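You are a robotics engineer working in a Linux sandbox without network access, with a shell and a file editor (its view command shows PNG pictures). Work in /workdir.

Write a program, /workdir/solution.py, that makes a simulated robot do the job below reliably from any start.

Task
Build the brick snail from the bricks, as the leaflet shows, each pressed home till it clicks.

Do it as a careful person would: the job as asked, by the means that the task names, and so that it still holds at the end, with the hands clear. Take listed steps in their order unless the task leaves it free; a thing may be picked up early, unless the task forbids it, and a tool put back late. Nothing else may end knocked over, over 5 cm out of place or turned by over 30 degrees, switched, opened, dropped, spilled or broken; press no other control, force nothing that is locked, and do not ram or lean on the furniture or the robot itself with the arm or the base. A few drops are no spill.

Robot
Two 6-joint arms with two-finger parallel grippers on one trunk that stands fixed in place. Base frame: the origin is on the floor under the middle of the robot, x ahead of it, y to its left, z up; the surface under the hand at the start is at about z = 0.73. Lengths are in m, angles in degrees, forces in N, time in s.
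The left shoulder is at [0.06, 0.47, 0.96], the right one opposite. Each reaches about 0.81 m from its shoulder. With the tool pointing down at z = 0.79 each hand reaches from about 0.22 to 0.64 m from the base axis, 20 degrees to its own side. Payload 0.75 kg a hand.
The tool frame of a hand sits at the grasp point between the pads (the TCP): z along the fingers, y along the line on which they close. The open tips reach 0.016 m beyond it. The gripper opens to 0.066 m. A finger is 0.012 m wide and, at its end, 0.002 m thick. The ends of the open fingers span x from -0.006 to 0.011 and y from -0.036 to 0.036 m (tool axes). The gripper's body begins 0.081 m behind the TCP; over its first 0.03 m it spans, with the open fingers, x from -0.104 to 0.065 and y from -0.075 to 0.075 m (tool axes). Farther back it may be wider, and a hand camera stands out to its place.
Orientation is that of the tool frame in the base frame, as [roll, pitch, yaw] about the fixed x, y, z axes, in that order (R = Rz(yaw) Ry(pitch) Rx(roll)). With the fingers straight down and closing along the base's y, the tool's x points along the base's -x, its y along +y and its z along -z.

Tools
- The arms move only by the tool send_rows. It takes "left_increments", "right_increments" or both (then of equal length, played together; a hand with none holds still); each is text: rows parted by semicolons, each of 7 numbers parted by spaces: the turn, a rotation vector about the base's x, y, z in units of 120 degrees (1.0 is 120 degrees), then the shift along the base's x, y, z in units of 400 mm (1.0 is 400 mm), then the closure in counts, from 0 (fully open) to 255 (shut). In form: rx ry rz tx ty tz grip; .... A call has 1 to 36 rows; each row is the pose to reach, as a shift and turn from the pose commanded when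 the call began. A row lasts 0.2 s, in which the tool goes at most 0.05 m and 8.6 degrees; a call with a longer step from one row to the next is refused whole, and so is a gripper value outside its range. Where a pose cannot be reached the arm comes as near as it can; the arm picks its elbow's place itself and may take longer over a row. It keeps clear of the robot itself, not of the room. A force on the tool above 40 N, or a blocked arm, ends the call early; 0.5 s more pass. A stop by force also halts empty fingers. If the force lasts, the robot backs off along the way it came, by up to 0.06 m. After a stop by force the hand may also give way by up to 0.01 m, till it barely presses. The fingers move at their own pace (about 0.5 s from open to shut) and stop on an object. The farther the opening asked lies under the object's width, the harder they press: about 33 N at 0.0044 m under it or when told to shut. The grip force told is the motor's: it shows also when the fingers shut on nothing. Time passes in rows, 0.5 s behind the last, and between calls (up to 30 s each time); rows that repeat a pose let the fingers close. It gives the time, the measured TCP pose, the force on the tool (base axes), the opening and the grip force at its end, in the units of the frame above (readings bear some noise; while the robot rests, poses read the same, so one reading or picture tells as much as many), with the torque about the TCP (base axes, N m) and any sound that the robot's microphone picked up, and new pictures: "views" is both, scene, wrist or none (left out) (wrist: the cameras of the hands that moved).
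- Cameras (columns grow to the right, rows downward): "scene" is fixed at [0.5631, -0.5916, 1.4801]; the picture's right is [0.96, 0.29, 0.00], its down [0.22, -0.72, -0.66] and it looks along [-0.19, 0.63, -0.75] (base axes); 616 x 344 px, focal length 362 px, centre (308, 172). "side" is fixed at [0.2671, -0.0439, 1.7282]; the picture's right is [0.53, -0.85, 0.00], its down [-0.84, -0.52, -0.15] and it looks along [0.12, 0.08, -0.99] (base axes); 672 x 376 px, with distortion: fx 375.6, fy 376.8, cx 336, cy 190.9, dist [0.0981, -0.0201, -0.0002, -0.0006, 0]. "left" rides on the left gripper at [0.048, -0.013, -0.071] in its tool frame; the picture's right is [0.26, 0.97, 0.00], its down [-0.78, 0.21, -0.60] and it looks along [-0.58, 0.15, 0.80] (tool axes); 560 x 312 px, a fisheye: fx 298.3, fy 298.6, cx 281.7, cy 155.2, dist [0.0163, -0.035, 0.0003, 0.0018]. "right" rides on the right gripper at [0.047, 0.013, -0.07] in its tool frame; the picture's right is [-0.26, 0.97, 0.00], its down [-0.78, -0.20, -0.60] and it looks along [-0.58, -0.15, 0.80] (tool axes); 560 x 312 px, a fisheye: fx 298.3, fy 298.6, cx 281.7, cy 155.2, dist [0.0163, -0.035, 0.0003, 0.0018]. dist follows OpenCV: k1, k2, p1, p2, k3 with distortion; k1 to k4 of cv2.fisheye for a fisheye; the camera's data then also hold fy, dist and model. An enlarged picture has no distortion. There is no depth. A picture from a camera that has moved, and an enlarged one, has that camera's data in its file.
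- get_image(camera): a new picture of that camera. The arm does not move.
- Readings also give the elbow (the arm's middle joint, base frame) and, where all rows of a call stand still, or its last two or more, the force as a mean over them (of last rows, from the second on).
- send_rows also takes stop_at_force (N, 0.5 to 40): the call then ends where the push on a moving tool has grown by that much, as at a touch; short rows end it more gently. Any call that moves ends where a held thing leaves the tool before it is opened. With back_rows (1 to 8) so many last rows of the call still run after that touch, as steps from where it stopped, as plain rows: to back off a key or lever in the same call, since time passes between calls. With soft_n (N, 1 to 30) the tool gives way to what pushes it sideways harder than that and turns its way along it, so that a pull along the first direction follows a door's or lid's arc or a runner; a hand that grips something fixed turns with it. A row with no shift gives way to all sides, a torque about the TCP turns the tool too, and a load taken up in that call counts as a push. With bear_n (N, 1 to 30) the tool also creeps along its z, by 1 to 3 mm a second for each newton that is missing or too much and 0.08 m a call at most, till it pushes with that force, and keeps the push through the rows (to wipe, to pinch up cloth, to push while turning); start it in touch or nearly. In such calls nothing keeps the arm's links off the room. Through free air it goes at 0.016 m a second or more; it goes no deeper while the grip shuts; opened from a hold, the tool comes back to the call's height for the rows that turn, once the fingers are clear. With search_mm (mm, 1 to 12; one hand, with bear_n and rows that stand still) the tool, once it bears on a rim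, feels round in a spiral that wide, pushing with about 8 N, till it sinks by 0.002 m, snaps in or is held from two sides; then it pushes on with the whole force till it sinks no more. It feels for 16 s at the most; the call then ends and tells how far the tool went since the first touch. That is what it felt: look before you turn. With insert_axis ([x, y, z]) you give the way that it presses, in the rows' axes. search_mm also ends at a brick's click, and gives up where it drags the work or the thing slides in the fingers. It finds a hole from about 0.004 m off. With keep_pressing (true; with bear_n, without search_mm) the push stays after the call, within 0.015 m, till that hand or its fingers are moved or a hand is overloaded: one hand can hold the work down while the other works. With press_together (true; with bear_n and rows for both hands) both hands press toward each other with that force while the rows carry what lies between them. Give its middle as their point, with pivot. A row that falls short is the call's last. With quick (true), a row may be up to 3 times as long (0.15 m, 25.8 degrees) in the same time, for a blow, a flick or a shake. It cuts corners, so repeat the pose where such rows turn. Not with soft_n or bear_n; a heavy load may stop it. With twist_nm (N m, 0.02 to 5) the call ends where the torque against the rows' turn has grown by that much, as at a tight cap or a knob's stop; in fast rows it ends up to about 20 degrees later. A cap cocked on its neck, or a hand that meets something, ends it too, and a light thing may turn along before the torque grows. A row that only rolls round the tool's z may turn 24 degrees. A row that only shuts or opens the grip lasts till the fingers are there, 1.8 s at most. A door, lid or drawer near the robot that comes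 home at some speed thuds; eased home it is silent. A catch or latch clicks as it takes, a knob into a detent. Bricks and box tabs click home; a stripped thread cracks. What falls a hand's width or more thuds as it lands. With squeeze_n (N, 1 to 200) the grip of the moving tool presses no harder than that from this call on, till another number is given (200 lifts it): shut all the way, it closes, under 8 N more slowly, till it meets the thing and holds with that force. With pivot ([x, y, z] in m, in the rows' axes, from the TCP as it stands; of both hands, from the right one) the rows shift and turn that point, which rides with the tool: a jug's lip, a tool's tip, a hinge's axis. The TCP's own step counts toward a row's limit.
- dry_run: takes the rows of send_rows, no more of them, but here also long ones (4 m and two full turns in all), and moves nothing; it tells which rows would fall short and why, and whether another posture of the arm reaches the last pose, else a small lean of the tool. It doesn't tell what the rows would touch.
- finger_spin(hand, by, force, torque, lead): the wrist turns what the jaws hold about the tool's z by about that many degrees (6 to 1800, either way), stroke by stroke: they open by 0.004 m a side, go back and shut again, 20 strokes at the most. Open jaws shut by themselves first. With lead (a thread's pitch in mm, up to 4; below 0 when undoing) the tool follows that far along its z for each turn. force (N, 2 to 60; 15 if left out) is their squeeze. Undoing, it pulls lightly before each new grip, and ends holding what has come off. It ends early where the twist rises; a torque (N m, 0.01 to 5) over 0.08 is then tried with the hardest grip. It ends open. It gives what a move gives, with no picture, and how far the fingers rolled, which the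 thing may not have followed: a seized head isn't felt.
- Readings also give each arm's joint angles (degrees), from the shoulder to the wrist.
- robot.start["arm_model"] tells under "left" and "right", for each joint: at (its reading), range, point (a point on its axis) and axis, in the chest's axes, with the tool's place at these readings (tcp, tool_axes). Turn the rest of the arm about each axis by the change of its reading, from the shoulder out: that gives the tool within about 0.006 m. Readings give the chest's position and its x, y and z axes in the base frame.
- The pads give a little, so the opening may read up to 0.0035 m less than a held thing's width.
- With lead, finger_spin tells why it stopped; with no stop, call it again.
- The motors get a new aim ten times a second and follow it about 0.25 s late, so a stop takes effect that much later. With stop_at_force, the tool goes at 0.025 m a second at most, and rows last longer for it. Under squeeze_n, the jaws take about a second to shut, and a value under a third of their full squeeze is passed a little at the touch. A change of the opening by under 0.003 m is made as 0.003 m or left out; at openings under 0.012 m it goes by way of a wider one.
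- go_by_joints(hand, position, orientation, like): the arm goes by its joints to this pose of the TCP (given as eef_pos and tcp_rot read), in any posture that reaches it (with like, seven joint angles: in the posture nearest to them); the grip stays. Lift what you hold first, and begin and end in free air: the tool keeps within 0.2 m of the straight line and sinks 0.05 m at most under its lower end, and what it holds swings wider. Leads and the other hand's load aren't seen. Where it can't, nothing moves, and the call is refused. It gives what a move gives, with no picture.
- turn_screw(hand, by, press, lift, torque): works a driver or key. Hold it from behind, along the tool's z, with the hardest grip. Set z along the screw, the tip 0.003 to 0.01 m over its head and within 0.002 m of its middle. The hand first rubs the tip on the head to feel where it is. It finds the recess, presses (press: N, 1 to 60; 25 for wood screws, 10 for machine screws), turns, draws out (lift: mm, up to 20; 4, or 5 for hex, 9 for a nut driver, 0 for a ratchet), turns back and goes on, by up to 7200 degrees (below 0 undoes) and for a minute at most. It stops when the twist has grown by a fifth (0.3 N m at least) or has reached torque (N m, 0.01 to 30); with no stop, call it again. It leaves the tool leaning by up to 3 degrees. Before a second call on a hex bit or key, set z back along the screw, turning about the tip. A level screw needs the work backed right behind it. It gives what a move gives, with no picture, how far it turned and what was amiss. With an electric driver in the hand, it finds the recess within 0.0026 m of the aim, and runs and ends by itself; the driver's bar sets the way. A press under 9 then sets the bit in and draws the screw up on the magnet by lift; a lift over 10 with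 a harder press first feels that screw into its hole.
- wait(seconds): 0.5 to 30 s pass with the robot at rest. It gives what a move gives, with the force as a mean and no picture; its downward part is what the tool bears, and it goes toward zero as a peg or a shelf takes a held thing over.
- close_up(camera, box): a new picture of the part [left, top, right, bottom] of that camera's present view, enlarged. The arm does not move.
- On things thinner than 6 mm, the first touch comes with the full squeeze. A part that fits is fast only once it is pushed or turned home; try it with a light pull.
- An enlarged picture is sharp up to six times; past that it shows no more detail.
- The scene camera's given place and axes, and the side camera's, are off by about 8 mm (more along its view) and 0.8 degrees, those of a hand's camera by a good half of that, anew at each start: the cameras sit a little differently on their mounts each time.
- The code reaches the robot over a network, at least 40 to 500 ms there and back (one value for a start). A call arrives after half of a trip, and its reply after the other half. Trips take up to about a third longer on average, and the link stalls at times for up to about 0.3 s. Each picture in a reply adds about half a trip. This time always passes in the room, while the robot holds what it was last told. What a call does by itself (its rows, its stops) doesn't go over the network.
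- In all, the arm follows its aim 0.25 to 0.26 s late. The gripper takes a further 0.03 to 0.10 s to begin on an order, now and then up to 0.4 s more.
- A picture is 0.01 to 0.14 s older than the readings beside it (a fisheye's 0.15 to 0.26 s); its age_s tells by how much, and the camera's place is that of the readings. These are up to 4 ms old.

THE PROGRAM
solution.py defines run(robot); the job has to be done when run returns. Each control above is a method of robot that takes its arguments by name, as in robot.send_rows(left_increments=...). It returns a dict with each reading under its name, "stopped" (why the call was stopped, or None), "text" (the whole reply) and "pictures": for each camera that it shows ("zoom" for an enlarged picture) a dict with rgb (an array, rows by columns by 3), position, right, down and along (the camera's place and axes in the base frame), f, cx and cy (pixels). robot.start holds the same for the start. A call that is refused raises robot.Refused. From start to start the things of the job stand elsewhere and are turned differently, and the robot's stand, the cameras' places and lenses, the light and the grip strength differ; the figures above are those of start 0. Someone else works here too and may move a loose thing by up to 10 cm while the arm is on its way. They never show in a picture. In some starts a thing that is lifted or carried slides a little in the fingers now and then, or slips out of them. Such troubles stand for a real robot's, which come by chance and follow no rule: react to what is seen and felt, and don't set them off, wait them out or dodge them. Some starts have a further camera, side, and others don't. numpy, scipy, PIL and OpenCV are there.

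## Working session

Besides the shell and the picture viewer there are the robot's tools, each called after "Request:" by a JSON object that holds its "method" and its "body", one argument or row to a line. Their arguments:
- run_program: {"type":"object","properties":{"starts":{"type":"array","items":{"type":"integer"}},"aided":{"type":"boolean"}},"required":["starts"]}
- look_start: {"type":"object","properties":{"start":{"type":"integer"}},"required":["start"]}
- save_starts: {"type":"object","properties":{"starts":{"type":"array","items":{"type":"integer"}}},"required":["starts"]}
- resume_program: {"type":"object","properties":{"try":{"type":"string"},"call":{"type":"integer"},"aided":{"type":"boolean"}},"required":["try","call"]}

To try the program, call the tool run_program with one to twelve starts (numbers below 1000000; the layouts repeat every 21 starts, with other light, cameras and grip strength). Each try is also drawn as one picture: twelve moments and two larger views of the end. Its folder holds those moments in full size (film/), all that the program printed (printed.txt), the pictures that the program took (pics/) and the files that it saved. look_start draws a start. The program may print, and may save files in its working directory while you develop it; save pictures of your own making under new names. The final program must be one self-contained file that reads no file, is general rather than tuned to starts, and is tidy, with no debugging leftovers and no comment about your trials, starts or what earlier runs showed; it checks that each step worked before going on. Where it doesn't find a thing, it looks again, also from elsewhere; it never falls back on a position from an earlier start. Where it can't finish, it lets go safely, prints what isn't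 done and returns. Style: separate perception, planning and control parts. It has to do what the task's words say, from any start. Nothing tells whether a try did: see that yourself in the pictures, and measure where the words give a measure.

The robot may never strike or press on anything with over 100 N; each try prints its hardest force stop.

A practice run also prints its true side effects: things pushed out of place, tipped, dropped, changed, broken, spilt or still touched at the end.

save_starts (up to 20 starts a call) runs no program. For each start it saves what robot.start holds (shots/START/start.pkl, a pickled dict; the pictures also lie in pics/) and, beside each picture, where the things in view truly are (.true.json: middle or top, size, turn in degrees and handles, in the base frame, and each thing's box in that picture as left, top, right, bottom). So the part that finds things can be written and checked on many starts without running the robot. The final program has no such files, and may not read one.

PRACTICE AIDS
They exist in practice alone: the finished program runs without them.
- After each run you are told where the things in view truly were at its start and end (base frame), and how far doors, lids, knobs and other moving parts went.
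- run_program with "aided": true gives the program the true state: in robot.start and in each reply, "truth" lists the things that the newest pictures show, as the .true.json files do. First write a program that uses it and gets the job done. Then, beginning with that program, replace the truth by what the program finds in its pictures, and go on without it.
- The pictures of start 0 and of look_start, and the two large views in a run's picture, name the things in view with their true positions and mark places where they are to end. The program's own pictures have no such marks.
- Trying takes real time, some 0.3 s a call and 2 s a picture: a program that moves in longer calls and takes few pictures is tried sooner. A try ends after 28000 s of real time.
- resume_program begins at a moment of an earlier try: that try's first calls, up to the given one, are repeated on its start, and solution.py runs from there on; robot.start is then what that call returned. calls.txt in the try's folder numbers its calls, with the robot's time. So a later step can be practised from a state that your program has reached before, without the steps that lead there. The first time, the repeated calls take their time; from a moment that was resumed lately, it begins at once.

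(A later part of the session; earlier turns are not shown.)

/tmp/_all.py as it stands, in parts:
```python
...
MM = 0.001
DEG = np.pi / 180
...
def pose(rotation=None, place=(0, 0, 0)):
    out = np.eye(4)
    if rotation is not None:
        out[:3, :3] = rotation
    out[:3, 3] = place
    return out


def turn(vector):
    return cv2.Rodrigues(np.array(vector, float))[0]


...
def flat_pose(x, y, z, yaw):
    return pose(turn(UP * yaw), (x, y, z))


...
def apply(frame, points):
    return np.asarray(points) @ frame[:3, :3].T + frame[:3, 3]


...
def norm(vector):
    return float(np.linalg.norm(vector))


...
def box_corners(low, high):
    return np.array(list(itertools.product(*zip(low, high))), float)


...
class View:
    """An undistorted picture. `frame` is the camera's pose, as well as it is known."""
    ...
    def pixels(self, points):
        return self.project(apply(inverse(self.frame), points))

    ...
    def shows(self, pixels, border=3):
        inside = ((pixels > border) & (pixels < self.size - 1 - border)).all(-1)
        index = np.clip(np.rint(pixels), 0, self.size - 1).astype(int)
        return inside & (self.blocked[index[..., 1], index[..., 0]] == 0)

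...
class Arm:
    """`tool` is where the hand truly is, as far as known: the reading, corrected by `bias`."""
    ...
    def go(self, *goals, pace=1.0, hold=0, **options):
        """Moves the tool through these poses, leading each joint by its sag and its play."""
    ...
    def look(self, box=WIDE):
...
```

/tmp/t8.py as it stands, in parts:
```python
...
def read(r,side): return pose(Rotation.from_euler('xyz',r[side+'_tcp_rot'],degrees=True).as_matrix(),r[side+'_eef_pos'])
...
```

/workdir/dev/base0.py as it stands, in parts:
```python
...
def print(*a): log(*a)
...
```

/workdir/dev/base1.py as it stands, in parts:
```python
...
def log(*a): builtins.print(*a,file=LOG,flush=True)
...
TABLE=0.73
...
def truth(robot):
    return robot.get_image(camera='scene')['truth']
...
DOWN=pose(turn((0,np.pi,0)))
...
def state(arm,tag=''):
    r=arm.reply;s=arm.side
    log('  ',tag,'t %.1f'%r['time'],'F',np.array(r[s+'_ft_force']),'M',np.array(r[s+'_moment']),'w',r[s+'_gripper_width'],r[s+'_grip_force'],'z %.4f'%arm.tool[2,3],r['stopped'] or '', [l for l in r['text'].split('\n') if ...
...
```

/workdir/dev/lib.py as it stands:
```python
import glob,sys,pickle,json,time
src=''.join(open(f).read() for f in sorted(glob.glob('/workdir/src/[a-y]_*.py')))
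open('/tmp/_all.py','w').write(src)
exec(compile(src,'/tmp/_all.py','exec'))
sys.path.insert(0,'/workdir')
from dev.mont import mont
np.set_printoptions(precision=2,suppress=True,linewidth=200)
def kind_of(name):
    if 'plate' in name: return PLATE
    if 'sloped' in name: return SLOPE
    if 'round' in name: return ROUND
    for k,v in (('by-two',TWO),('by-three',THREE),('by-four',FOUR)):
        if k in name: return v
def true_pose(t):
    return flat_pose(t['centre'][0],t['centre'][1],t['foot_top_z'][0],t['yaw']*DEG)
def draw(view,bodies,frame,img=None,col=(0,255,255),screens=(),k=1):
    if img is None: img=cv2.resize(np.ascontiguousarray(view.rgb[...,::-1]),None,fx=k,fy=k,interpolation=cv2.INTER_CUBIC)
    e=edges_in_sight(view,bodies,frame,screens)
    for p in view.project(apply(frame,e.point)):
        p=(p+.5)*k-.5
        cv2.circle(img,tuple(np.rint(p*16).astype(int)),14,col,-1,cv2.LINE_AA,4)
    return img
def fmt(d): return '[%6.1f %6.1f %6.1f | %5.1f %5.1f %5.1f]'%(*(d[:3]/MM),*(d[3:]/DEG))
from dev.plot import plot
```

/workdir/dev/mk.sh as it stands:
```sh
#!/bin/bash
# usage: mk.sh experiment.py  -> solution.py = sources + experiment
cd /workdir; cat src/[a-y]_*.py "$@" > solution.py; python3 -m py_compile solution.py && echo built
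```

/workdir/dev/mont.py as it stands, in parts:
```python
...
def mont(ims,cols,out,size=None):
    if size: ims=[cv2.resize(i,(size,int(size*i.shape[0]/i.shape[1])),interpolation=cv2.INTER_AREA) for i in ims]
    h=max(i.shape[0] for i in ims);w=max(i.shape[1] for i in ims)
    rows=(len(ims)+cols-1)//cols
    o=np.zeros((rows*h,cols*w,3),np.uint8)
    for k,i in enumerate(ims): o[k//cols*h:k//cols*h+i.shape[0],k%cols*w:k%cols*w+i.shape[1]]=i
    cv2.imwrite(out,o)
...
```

```bash
cd /workdir
cat > /tmp/t13.py <<'EOF'
exec(open('/workdir/dev/lib.py').read())
import os
ims=[]
for s in range(20):
    T={}
    for f in glob.glob(f'/workdir/shots/{s}/pics/*.true.json'):
        for t in json.load(open(f))['things']: T[(t['name'],tuple(t['centre']))]=t
    T=list(T.values())
    im=np.full((400,300,3),235,np.uint8);px=lambda p:np.rint(np.c_[(p[:,0]-.12)*370,(0.56-p[:,1])*370]).astype(np.int32)
    for y in(.47,-.47):
        for r in(.55,.6): cv2.circle(im,tuple(px(np.array([[.06,y]]))[0].tolist()),int(r*370),(190,190,190))
    st=[t for t in T if t['name']=='sticker'];lf=[t for t in T if 'leaflet' in t['name']]
    B=[t for t in T if kind_of(t['name']) and 'leaflet' not in t['name']]
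    for t in T:
        c=box_corners(-np.array(t['size'])/2,np.array(t['size'])/2)[[0,2,6,4]]
        col={'g':(0,150,0),'y':(0,190,230),'r':(0,0,220),'w':(255,255,255)}.get(t['name'][0],(200,0,0) if 'blue' in t['name'] else (0,0,0))
        if 'leaflet' in t['name'] or t['name']=='sticker': col=(150,150,150)
        cv2.fillConvexPoly(im,px(apply(true_pose(t),c)),col)
    cv2.putText(im,str(s),(5,20),0,.6,(0,0,0));cv2.rectangle(im,(0,0),(299,399),(0,0,0));ims.append(im)
    o=[s,len(B)]
    if st: o+=['st',st[0]['centre'][:2],sorted([tuple(np.round(np.array(t['centre'][:2])-st[0]['centre'][:2],3).tolist()) for t in B],key=lambda a:np.hypot(*a))[0]]
    if lf: 
        l=lf[0];o+=['lf',l['centre'][:2],l['size'],sorted([round(l['centre'][0]-l['size'][1]/2-t['centre'][0],3) for t in B if abs(t['centre'][1]-l['centre'][1])<.3])[:3]]
    print(*o)
mont(ims,5,'/tmp/a.png')
EOF
python3 /tmp/t13.py
```

```text
0 15 st [0.481, 0.425] (-0.037, -0.082)
1 15
2 15 lf [0.754, -0.163] [0.42, 0.193, 0.265] [0.081, 0.115, 0.151]
3 15 st [0.431, 0.475] (0.012, -0.186)
4 15 st [0.431, 0.375] (-0.03, -0.119)
5 15 st [0.431, 0.375] (-0.08, -0.108)
6 15 st [0.381, 0.425] (0.026, -0.125)
7 15 st [0.481, 0.525] (0.035, -0.118)
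8 15 st [0.381, 0.275] (0.024, -0.153)
9 15 st [0.481, 0.425] (-0.091, -0.077)
10 15 st [0.431, 0.425] (-0.026, -0.104)
11 15 st [0.381, 0.475] (-0.067, -0.143)
12 15 st [0.431, 0.475] (-0.005, -0.153)
13 15 st [0.431, 0.325] (-0.051, -0.078)
14 15 st [0.431, 0.375] (-0.047, -0.094)
15 15 st [0.431, 0.475] (-0.042, -0.146)
16 15 st [0.481, 0.325] (0.022, -0.159)
17 15 st [0.431, 0.425] (-0.065, -0.186)
18 15 st [0.481, 0.425] (-0.018, -0.131)
19 15 lf [0.67, -0.061] [0.42, 0.193, 0.265] [0.072, 0.096, 0.097]
```

View /tmp/a.png

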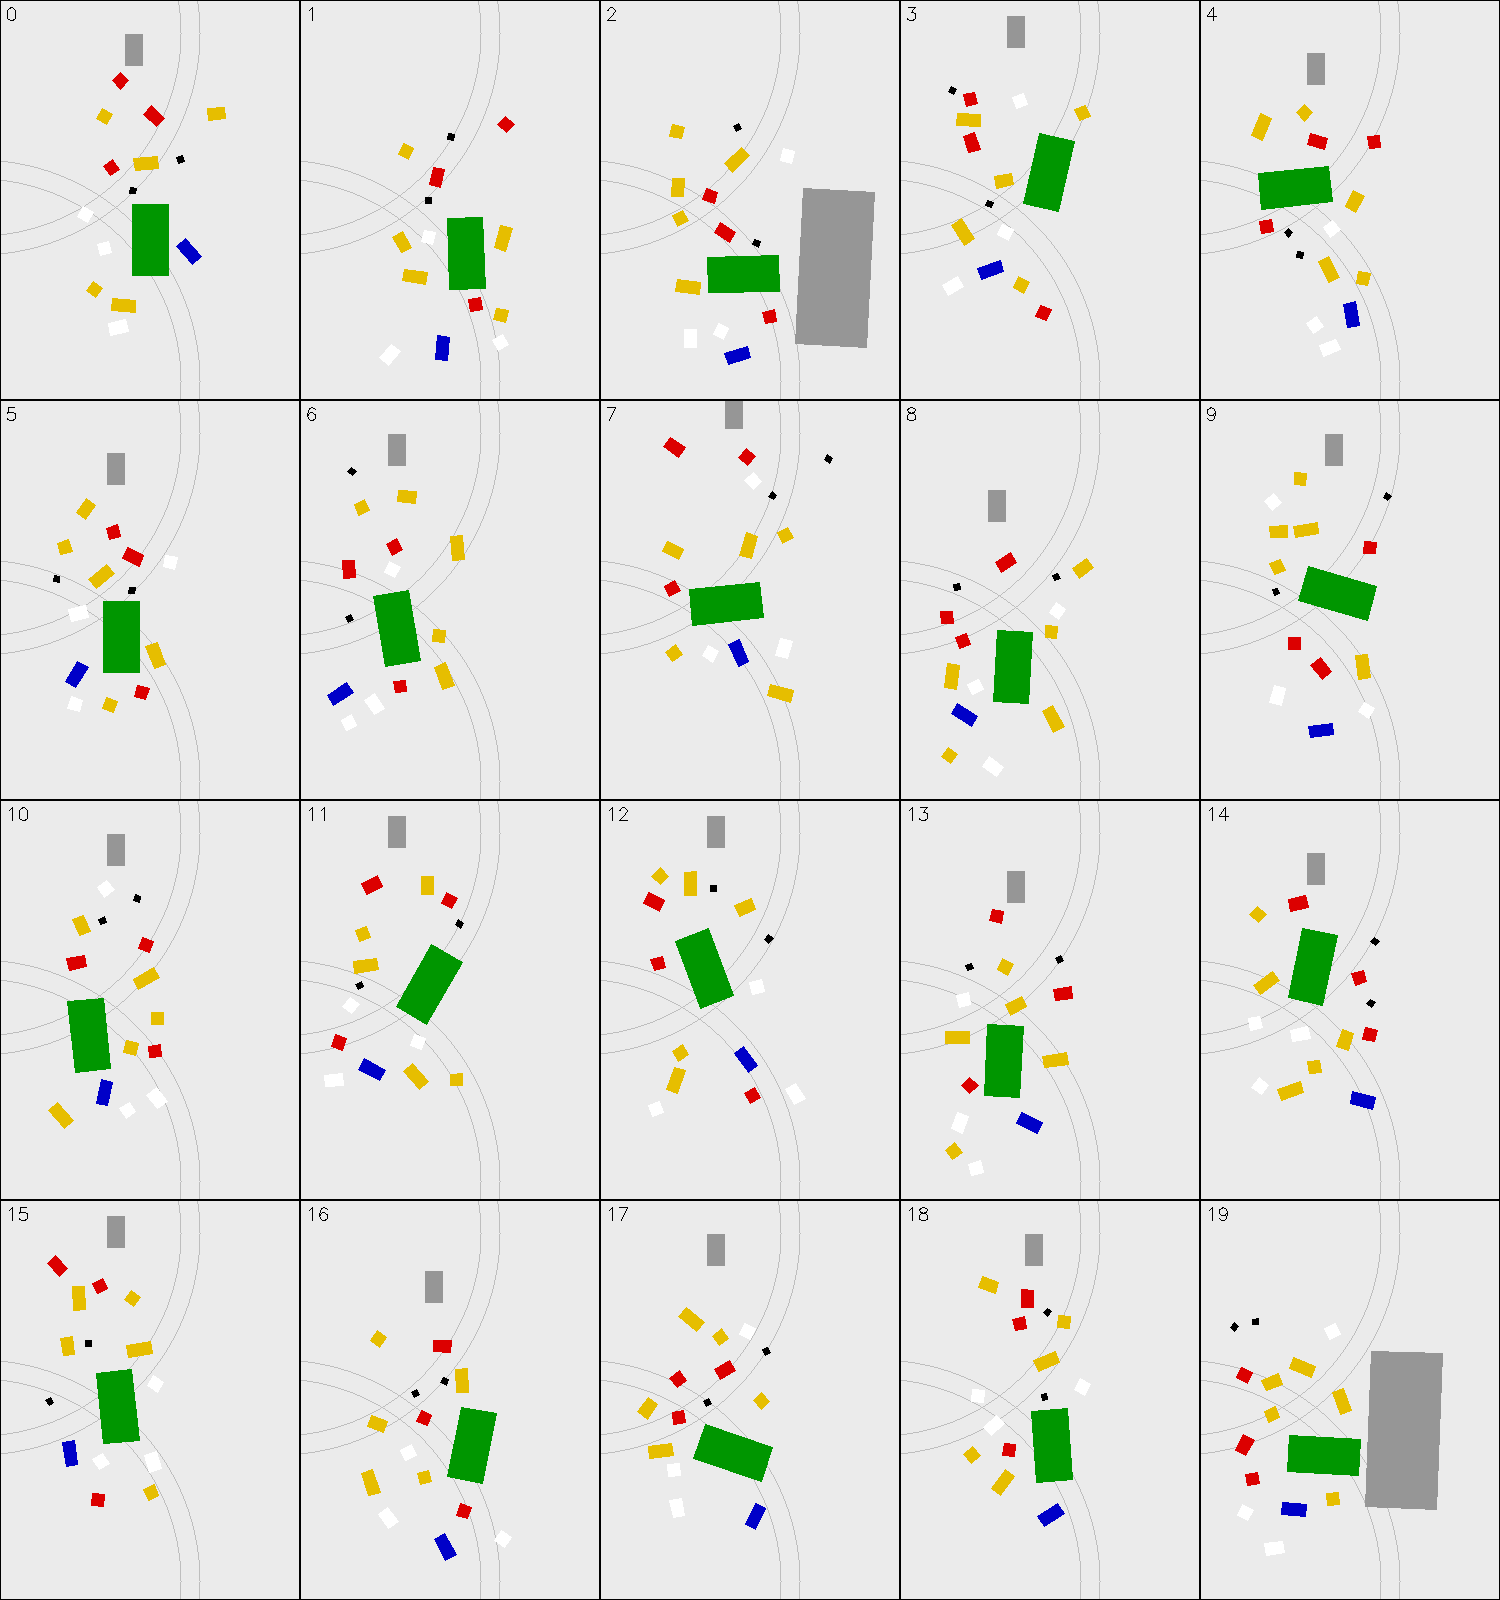

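```bash
cd /workdir && cat > /tmp/t14.py <<'EOF'
exec(open('/workdir/dev/lib.py').read())
ims=[]
for s in (0,13,14,9):
    S=pickle.load(open(f'/workdir/shots/{s}/start.pkl','rb'))
    for cam in ('scene','left'):
        v=View(S['pictures'][cam]);im=v.rgb[...,::-1].copy()
        T=json.load(open(f'/workdir/shots/{s}/pics/000_scene.true.json'))['things'];st=[t for t in T if t['name']=='sticker'][0]
        if cam=='scene':
            c=v.pixels(np.array(st['centre']));M=np.float32([[3,0,200-3*c[0]],[0,3,130-3*c[1]]]);im=cv2.warpAffine(im,M,(400,312),flags=cv2.INTER_CUBIC);print(st['size'])
            for dx in(-.05,0,.05):
                for dy in(-.05,0,.05):
                    p=v.pixels(np.array(st['centre'])+(dx,dy,0));cv2.circle(im,tuple(np.rint((p-c)*3+(200,130)).astype(int)),2,(0,0,255),-1)
            ims.append(im)
f=sorted(glob.glob('/workdir/runs/012_start8/film/*'));print(f)
ims+=[cv2.resize(cv2.imread(x),(400,225)) for x in f[:4]]
mont(ims,4,'/tmp/a.png')
EOF
python3 /tmp/t14.py
```

```text
[0.084, 0.046, 0.0]
[0.084, 0.046, 0.0]
[0.084, 0.046, 0.0]
[0.084, 0.046, 0.0]
['/workdir/runs/012_start8/film/00_0s.png', '/workdir/runs/012_start8/film/01_13s.png', '/workdir/runs/012_start8/film/02_31s.png', '/workdir/runs/012_start8/film/03_55s.png', '/workdir/runs/012_start8/film/04_69s.png', '/workdir/runs/012_start8/film/05_88s.png', '/workdir/runs/012_start8/film/06_129s.png', '/workdir/runs/012_start8/film/07_197s.png', '/workdir/runs/012_start8/film/08_255s.png', '/workdir/runs/012_start8/film/09_311s.png', '/workdir/runs/012_start8/film/10_365s.png', '/workdir/runs/012_start8/film/11_410s.png']
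```

View /tmp/a.png

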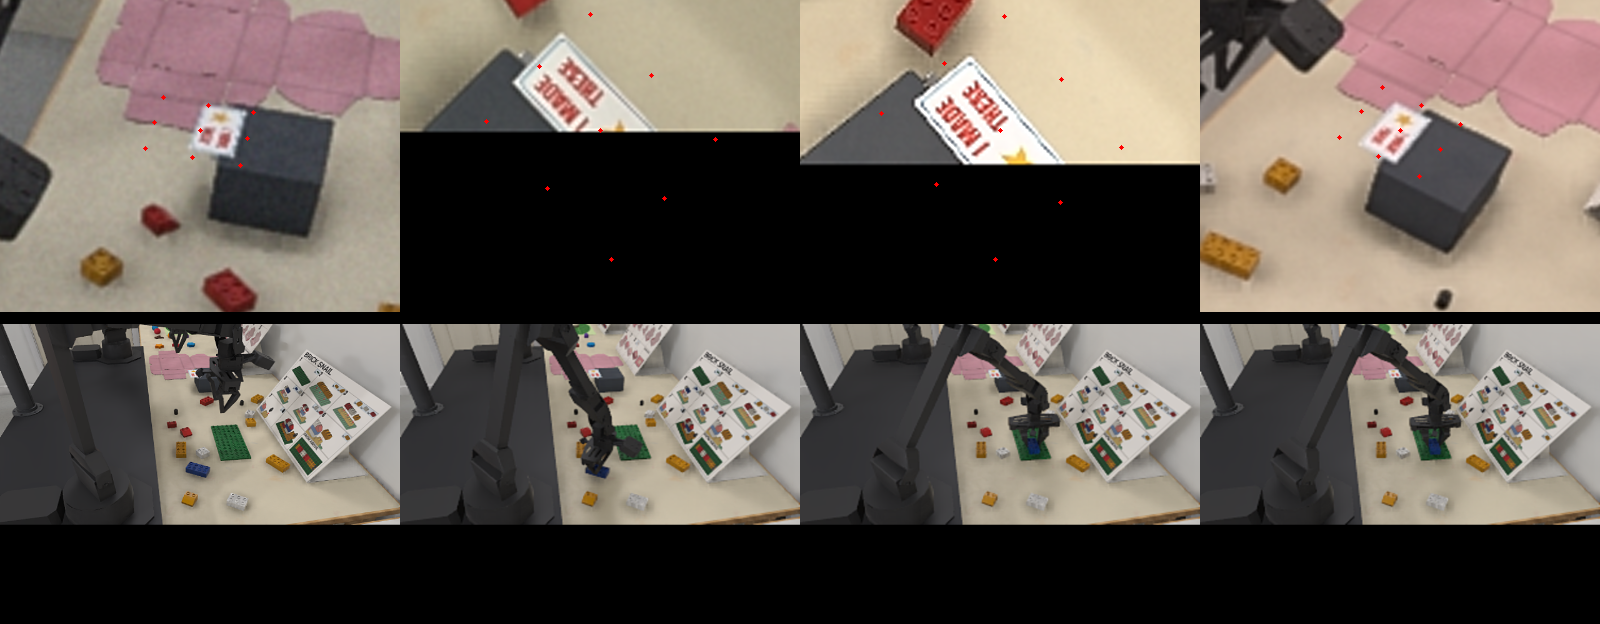

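View /workdir/runs/012_start8/film.png

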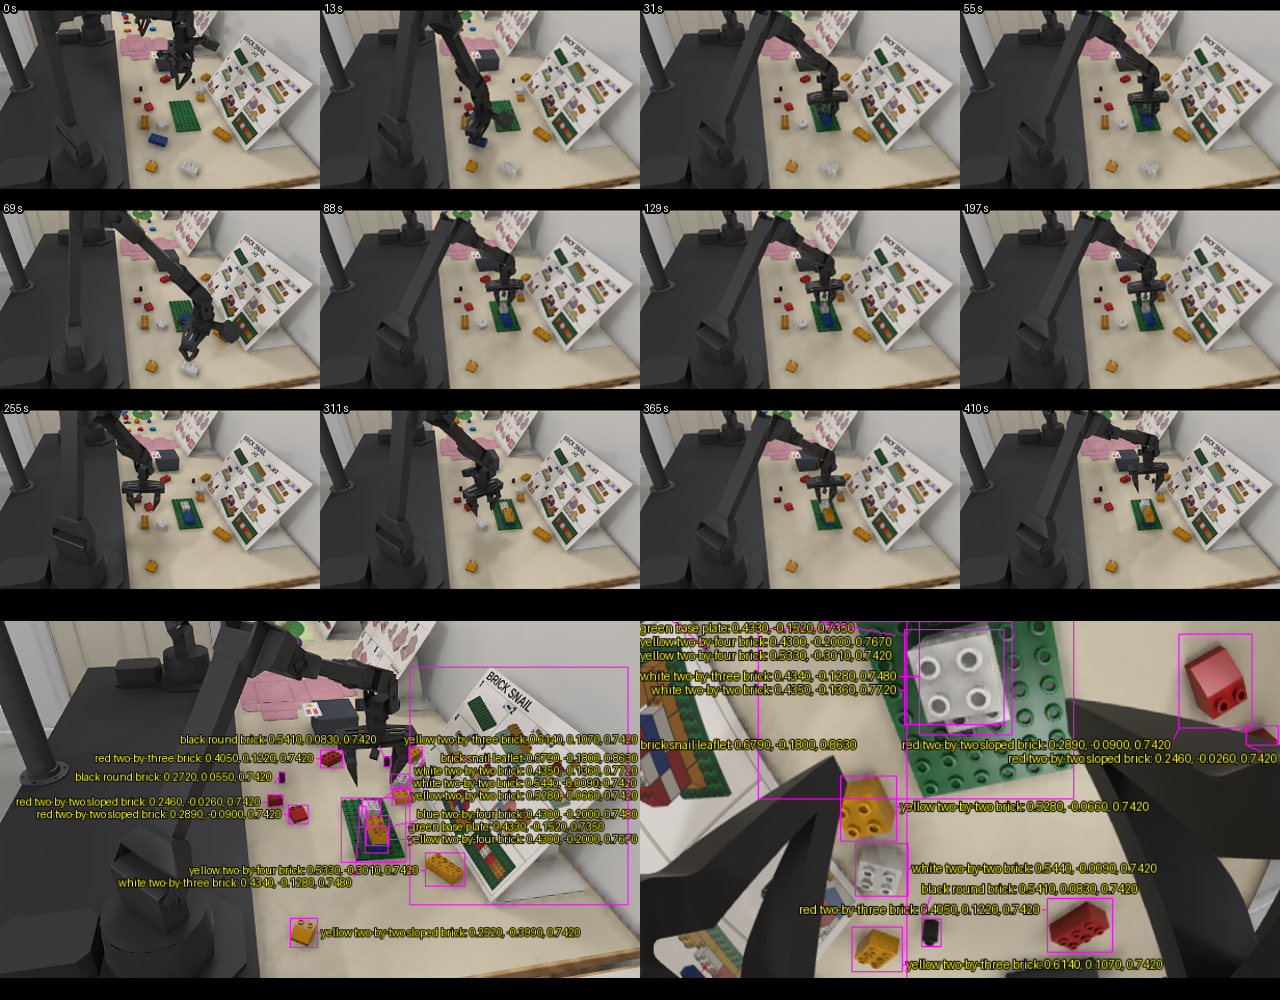

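```bash
cd /workdir && cat > /tmp/t15.py <<'EOF'
exec(open('/workdir/dev/lib.py').read())
for s in range(20):
    S=pickle.load(open(f'/workdir/shots/{s}/start.pkl','rb'))
    p=S['pictures']['scene'];v=View(p)
    T=json.load(open(f'/workdir/shots/{s}/pics/000_scene.true.json'))['things']
    c=np.array([t['centre'] for t in T if kind_of(t['name']) and 'leaf' not in t['name']]);px=v.pixels(c)
    o=S['pictures'].get('side')
    print(s,np.array(p['position']),round(p['f']),px.min(0).round(),px.max(0).round(),sum('box' in t for t in T if kind_of(t['name'])),'side',None if o is None else (np.array(o['position']),round(o['f']),o['rgb'].shape[:2],o.get('model')),np.array(S['left_eef_pos']),np.array(S['right_eef_pos']),S['chest position'])
EOF
python3 /tmp/t15.py
```

```text
0 [ 0.56 -0.59  1.48] 362 [275. 105.] [437. 299.] 15 side (array([ 0.27, -0.04,  1.73]), 376, (376, 672), 'radial') [0.33 0.14 1.03] [ 0.33 -0.13  1.01] [0.0, 0.0, 0.96]
1 [ 0.29 -0.81  1.38] 405 [269. 110.] [438. 304.] 14 side (array([ 0.24, -0.06,  1.75]), 396, (376, 672), 'radial') [0.29 0.04 1.05] [ 0.4  -0.3   1.07] [-0.0002, -0.0001, 0.9599]
2 [0.62 0.55 1.44] 426 [165. 115.] [361. 312.] 15 side (array([ 0.15, -0.05,  1.76]), 437, (376, 672), 'radial') [0.29 0.04 1.06] [ 0.41 -0.24  0.97] [-0.0001, 0.0, 0.96]
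3 [0.38 0.97 1.62] 473 [236. 136.] [386. 296.] 15 side (array([-0.04, -0.07,  2.04]), 500, (376, 672), 'radial') [0.33 0.13 0.99] [ 0.32 -0.15  1.05] [-0.0001, -0.0001, 0.9601]
4 [ 0.48 -0.66  1.5 ] 339 [293. 113.] [398. 298.] 15 side (array([0.07, 0.01, 2.08]), 500, (376, 672), 'radial') [0.37 0.19 1.02] [ 0.34 -0.1   1.04] [0.0001, 0.0001, 0.9599]
5 [0.72 0.4  1.54] 454 [233. 126.] [436. 311.] 15 side (array([ 0.03, -0.14,  1.68]), 500, (376, 672), 'radial') [0.39 0.14 0.96] [ 0.38 -0.17  0.96] [-0.0001, -0.0001, 0.9599]
6 [ 0.19 -0.64  1.4 ] 408 [251.  88.] [409. 305.] 14 side (array([ 0.15, -0.  ,  1.73]), 439, (376, 672), 'radial') [0.36 0.2  1.02] [ 0.33 -0.13  1.03] [0.0, 0.0001, 0.9601]
7 [ 0.21 -0.64  1.41] 473 [195. 109.] [433. 296.] 14 side (array([0.21, 0.22, 1.79]), 392, (376, 672), 'radial') [0.37 0.2  0.96] [ 0.32 -0.14  1.03] [0.0001, 0.0002, 0.9599]
8 [ 0.19 -0.87  1.35] 456 [258. 123.] [426. 305.] 15 side (array([0.03, 0.15, 2.03]), 500, (376, 672), 'radial') [0.29 0.02 1.04] [ 0.35 -0.28  0.98] [0.0001, -0.0001, 0.96]
9 [ 0.73 -0.41  1.6 ] 332 [230. 119.] [414. 299.] 15 side (array([0.23, 0.16, 1.75]), 319, (376, 672), 'radial') [0.37 0.19 0.97] [ 0.34 -0.11  1.01] [0.0, 0.0001, 0.96]
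10 [ 0.72 -0.52  1.48] 442 [217.  95.] [462. 291.] 15 side (array([0.08, 0.3 , 2.06]), 500, (376, 672), 'radial') [0.35 0.07 1.02] [ 0.36 -0.21  1.02] [0.0001, -0.0, 0.9601]
11 [ 0.34 -0.6   1.46] 473 [214. 103.] [409. 305.] 15 side (array([0.16, 0.23, 1.75]), 465, (376, 672), 'radial') [0.37 0.2  0.98] [ 0.28 -0.07  1.06] [0.0, 0.0001, 0.96]
12 [ 0.17 -0.72  1.37] 473 [174. 105.] [434. 304.] 15 side (array([0.17, 0.06, 1.8 ]), 434, (376, 672), 'radial') [0.38 0.27 1.  ] [ 0.33 -0.12  1.  ] [-0.0002, 0.0001, 0.9601]
13 [0.67 0.26 1.58] 383 [225. 106.] [406. 312.] 15 side (array([ 0.17, -0.17,  1.72]), 379, (376, 672), 'radial') [0.34 0.09 1.02] [ 0.48 -0.33  0.99] [0.0001, 0.0, 0.9601]
14 [0.66 0.49 1.54] 406 [165. 132.] [383. 312.] 15 side (array([ 0.19, -0.03,  1.76]), 384, (376, 672), 'radial') [0.39 0.22 0.97] [ 0.32 -0.14  1.  ] [-0.0, 0.0, 0.9599]
15 [ 0.58 -0.55  1.44] 374 [288.  96.] [413. 299.] 15 side (array([0.05, 0.19, 1.69]), 399, (376, 672), 'radial') [0.43 0.29 0.97] [ 0.28 -0.06  1.04] [0.0001, -0.0001, 0.96]
16 [0.19 0.65 1.34] 428 [254. 127.] [401. 301.] 15 side (array([ 0.12, -0.25,  1.75]), 425, (376, 672), 'radial') [0.29 0.04 1.07] [ 0.43 -0.36  0.97] [-0.0, -0.0, 0.96]
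17 [-0.14 -0.46  1.47] 473 [234. 126.] [475. 285.] 15 side (array([-0.12,  0.1 ,  2.02]), 500, (376, 672), 'radial') [0.39 0.15 0.98] [ 0.38 -0.16  0.98] [-0.0, -0.0001, 0.9599]
18 [ 0.25 -0.66  1.39] 425 [246. 130.] [403. 304.] 14 side (array([0.44, 0.18, 1.73]), 369, (376, 672), 'radial') [0.33 0.14 1.03] [ 0.33 -0.11  1.  ] [-0.0001, -0.0, 0.9599]
19 [ 0.37 -0.74  1.39] 435 [270.  92.] [411. 302.] 15 side (array([-0.06,  0.12,  2.01]), 500, (376, 672), 'radial') [0.35 0.06 1.04] [ 0.37 -0.19  0.97] [-0.0, -0.0, 0.9601]
```

```bash
cd /workdir && cat > dev/e_coll.py <<'EOF'
def tiles(view, grain=0.8*MM, overlap=90*MM):
    ground=np.array([(x,y,TABLE) for x in np.linspace(.19,.77,30) for y in np.linspace(-.48,.48,45)])
    pixels=view.pixels(ground);keep=view.shows(pixels,0);pixels,ground=pixels[keep],ground[keep]
    depth=np.linalg.norm(ground-view.frame[:3,3],axis=1)
    boxes=[]
    while len(pixels):
        k=pixels[:,1].argmin();scale=view.focal/depth[k]
        size=np.minimum(view.size*grain*scale,view.size);margin=overlap/2*scale
        band=pixels[:,1]<pixels[k,1]+size[1]-2*margin
        low=np.clip(np.array([pixels[band,0].min(),pixels[k,1]])-margin,0,view.size-size);high=low+size
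        done=((pixels>=np.where(low>0,low+margin-1,-1))&(pixels<=np.where(high<view.size,high-margin,1e9))).all(1)
        boxes.append([*low.round().tolist(),*high.round().tolist()]);pixels,depth=pixels[~done],depth[~done]
    return boxes
def park_pose(arm):
    sg=np.sign(arm.chain.shoulder[1]);b=70*DEG*sg
    return flat_pose(arm.chain.shoulder[0]+.22*np.cos(b),arm.chain.shoulder[1]+.22*np.sin(b),.98,b)@DOWN
def slim(p): return {k:v for k,v in p.items()}
def run(robot):
    arms=[Arm(robot,s) for s in('left','right')];D=dict(truth=robot.start['truth'],fixed=[],wrist=[])
    for a in arms:
        v=a.look();D['wrist'].append(('start',a.side,v.rgb,v.focal,v.centre,a.tool,a.mount,a.opening,a.joints))
    for a in arms:
        sg=np.sign(a.chain.shoulder[1]);a.go(flat_pose(.32,.42*sg,.98,0)@DOWN,park_pose(a));state(a,'park')
    for cam in('side','scene'):
        if cam not in robot.start['pictures']: continue
        p=robot.get_image(camera=cam)['pictures'][cam];D[cam]=p
        bs=tiles(View(p));log(cam,bs)
        for b in bs: D['fixed'].append((cam,robot.close_up(camera=cam,box=b)['pictures']['zoom']))
    for a in arms:
        sg=np.sign(a.chain.shoulder[1]);a.go(flat_pose(.32,.42*sg,.98,0)@DOWN)
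        for x,t in((.27,0),(.42,10),(.5,30)):
            a.go(flat_pose(x,.22*sg,.93,0)@pose(turn((0,-t*DEG,0)))@DOWN);state(a)
            v=a.look();D['wrist'].append(('sweep',a.side,v.rgb,v.focal,v.centre,a.tool,a.mount,a.opening,a.joints))
        a.go(flat_pose(.32,.42*sg,.98,0)@DOWN)
    D['end']=truth(robot);D['model']=robot.start['arm_model']
    pickle.dump(D,open('log.pkl','wb'))
EOF
dev/mk.sh dev/base1.py dev/e_coll.py
```

```text
built
```

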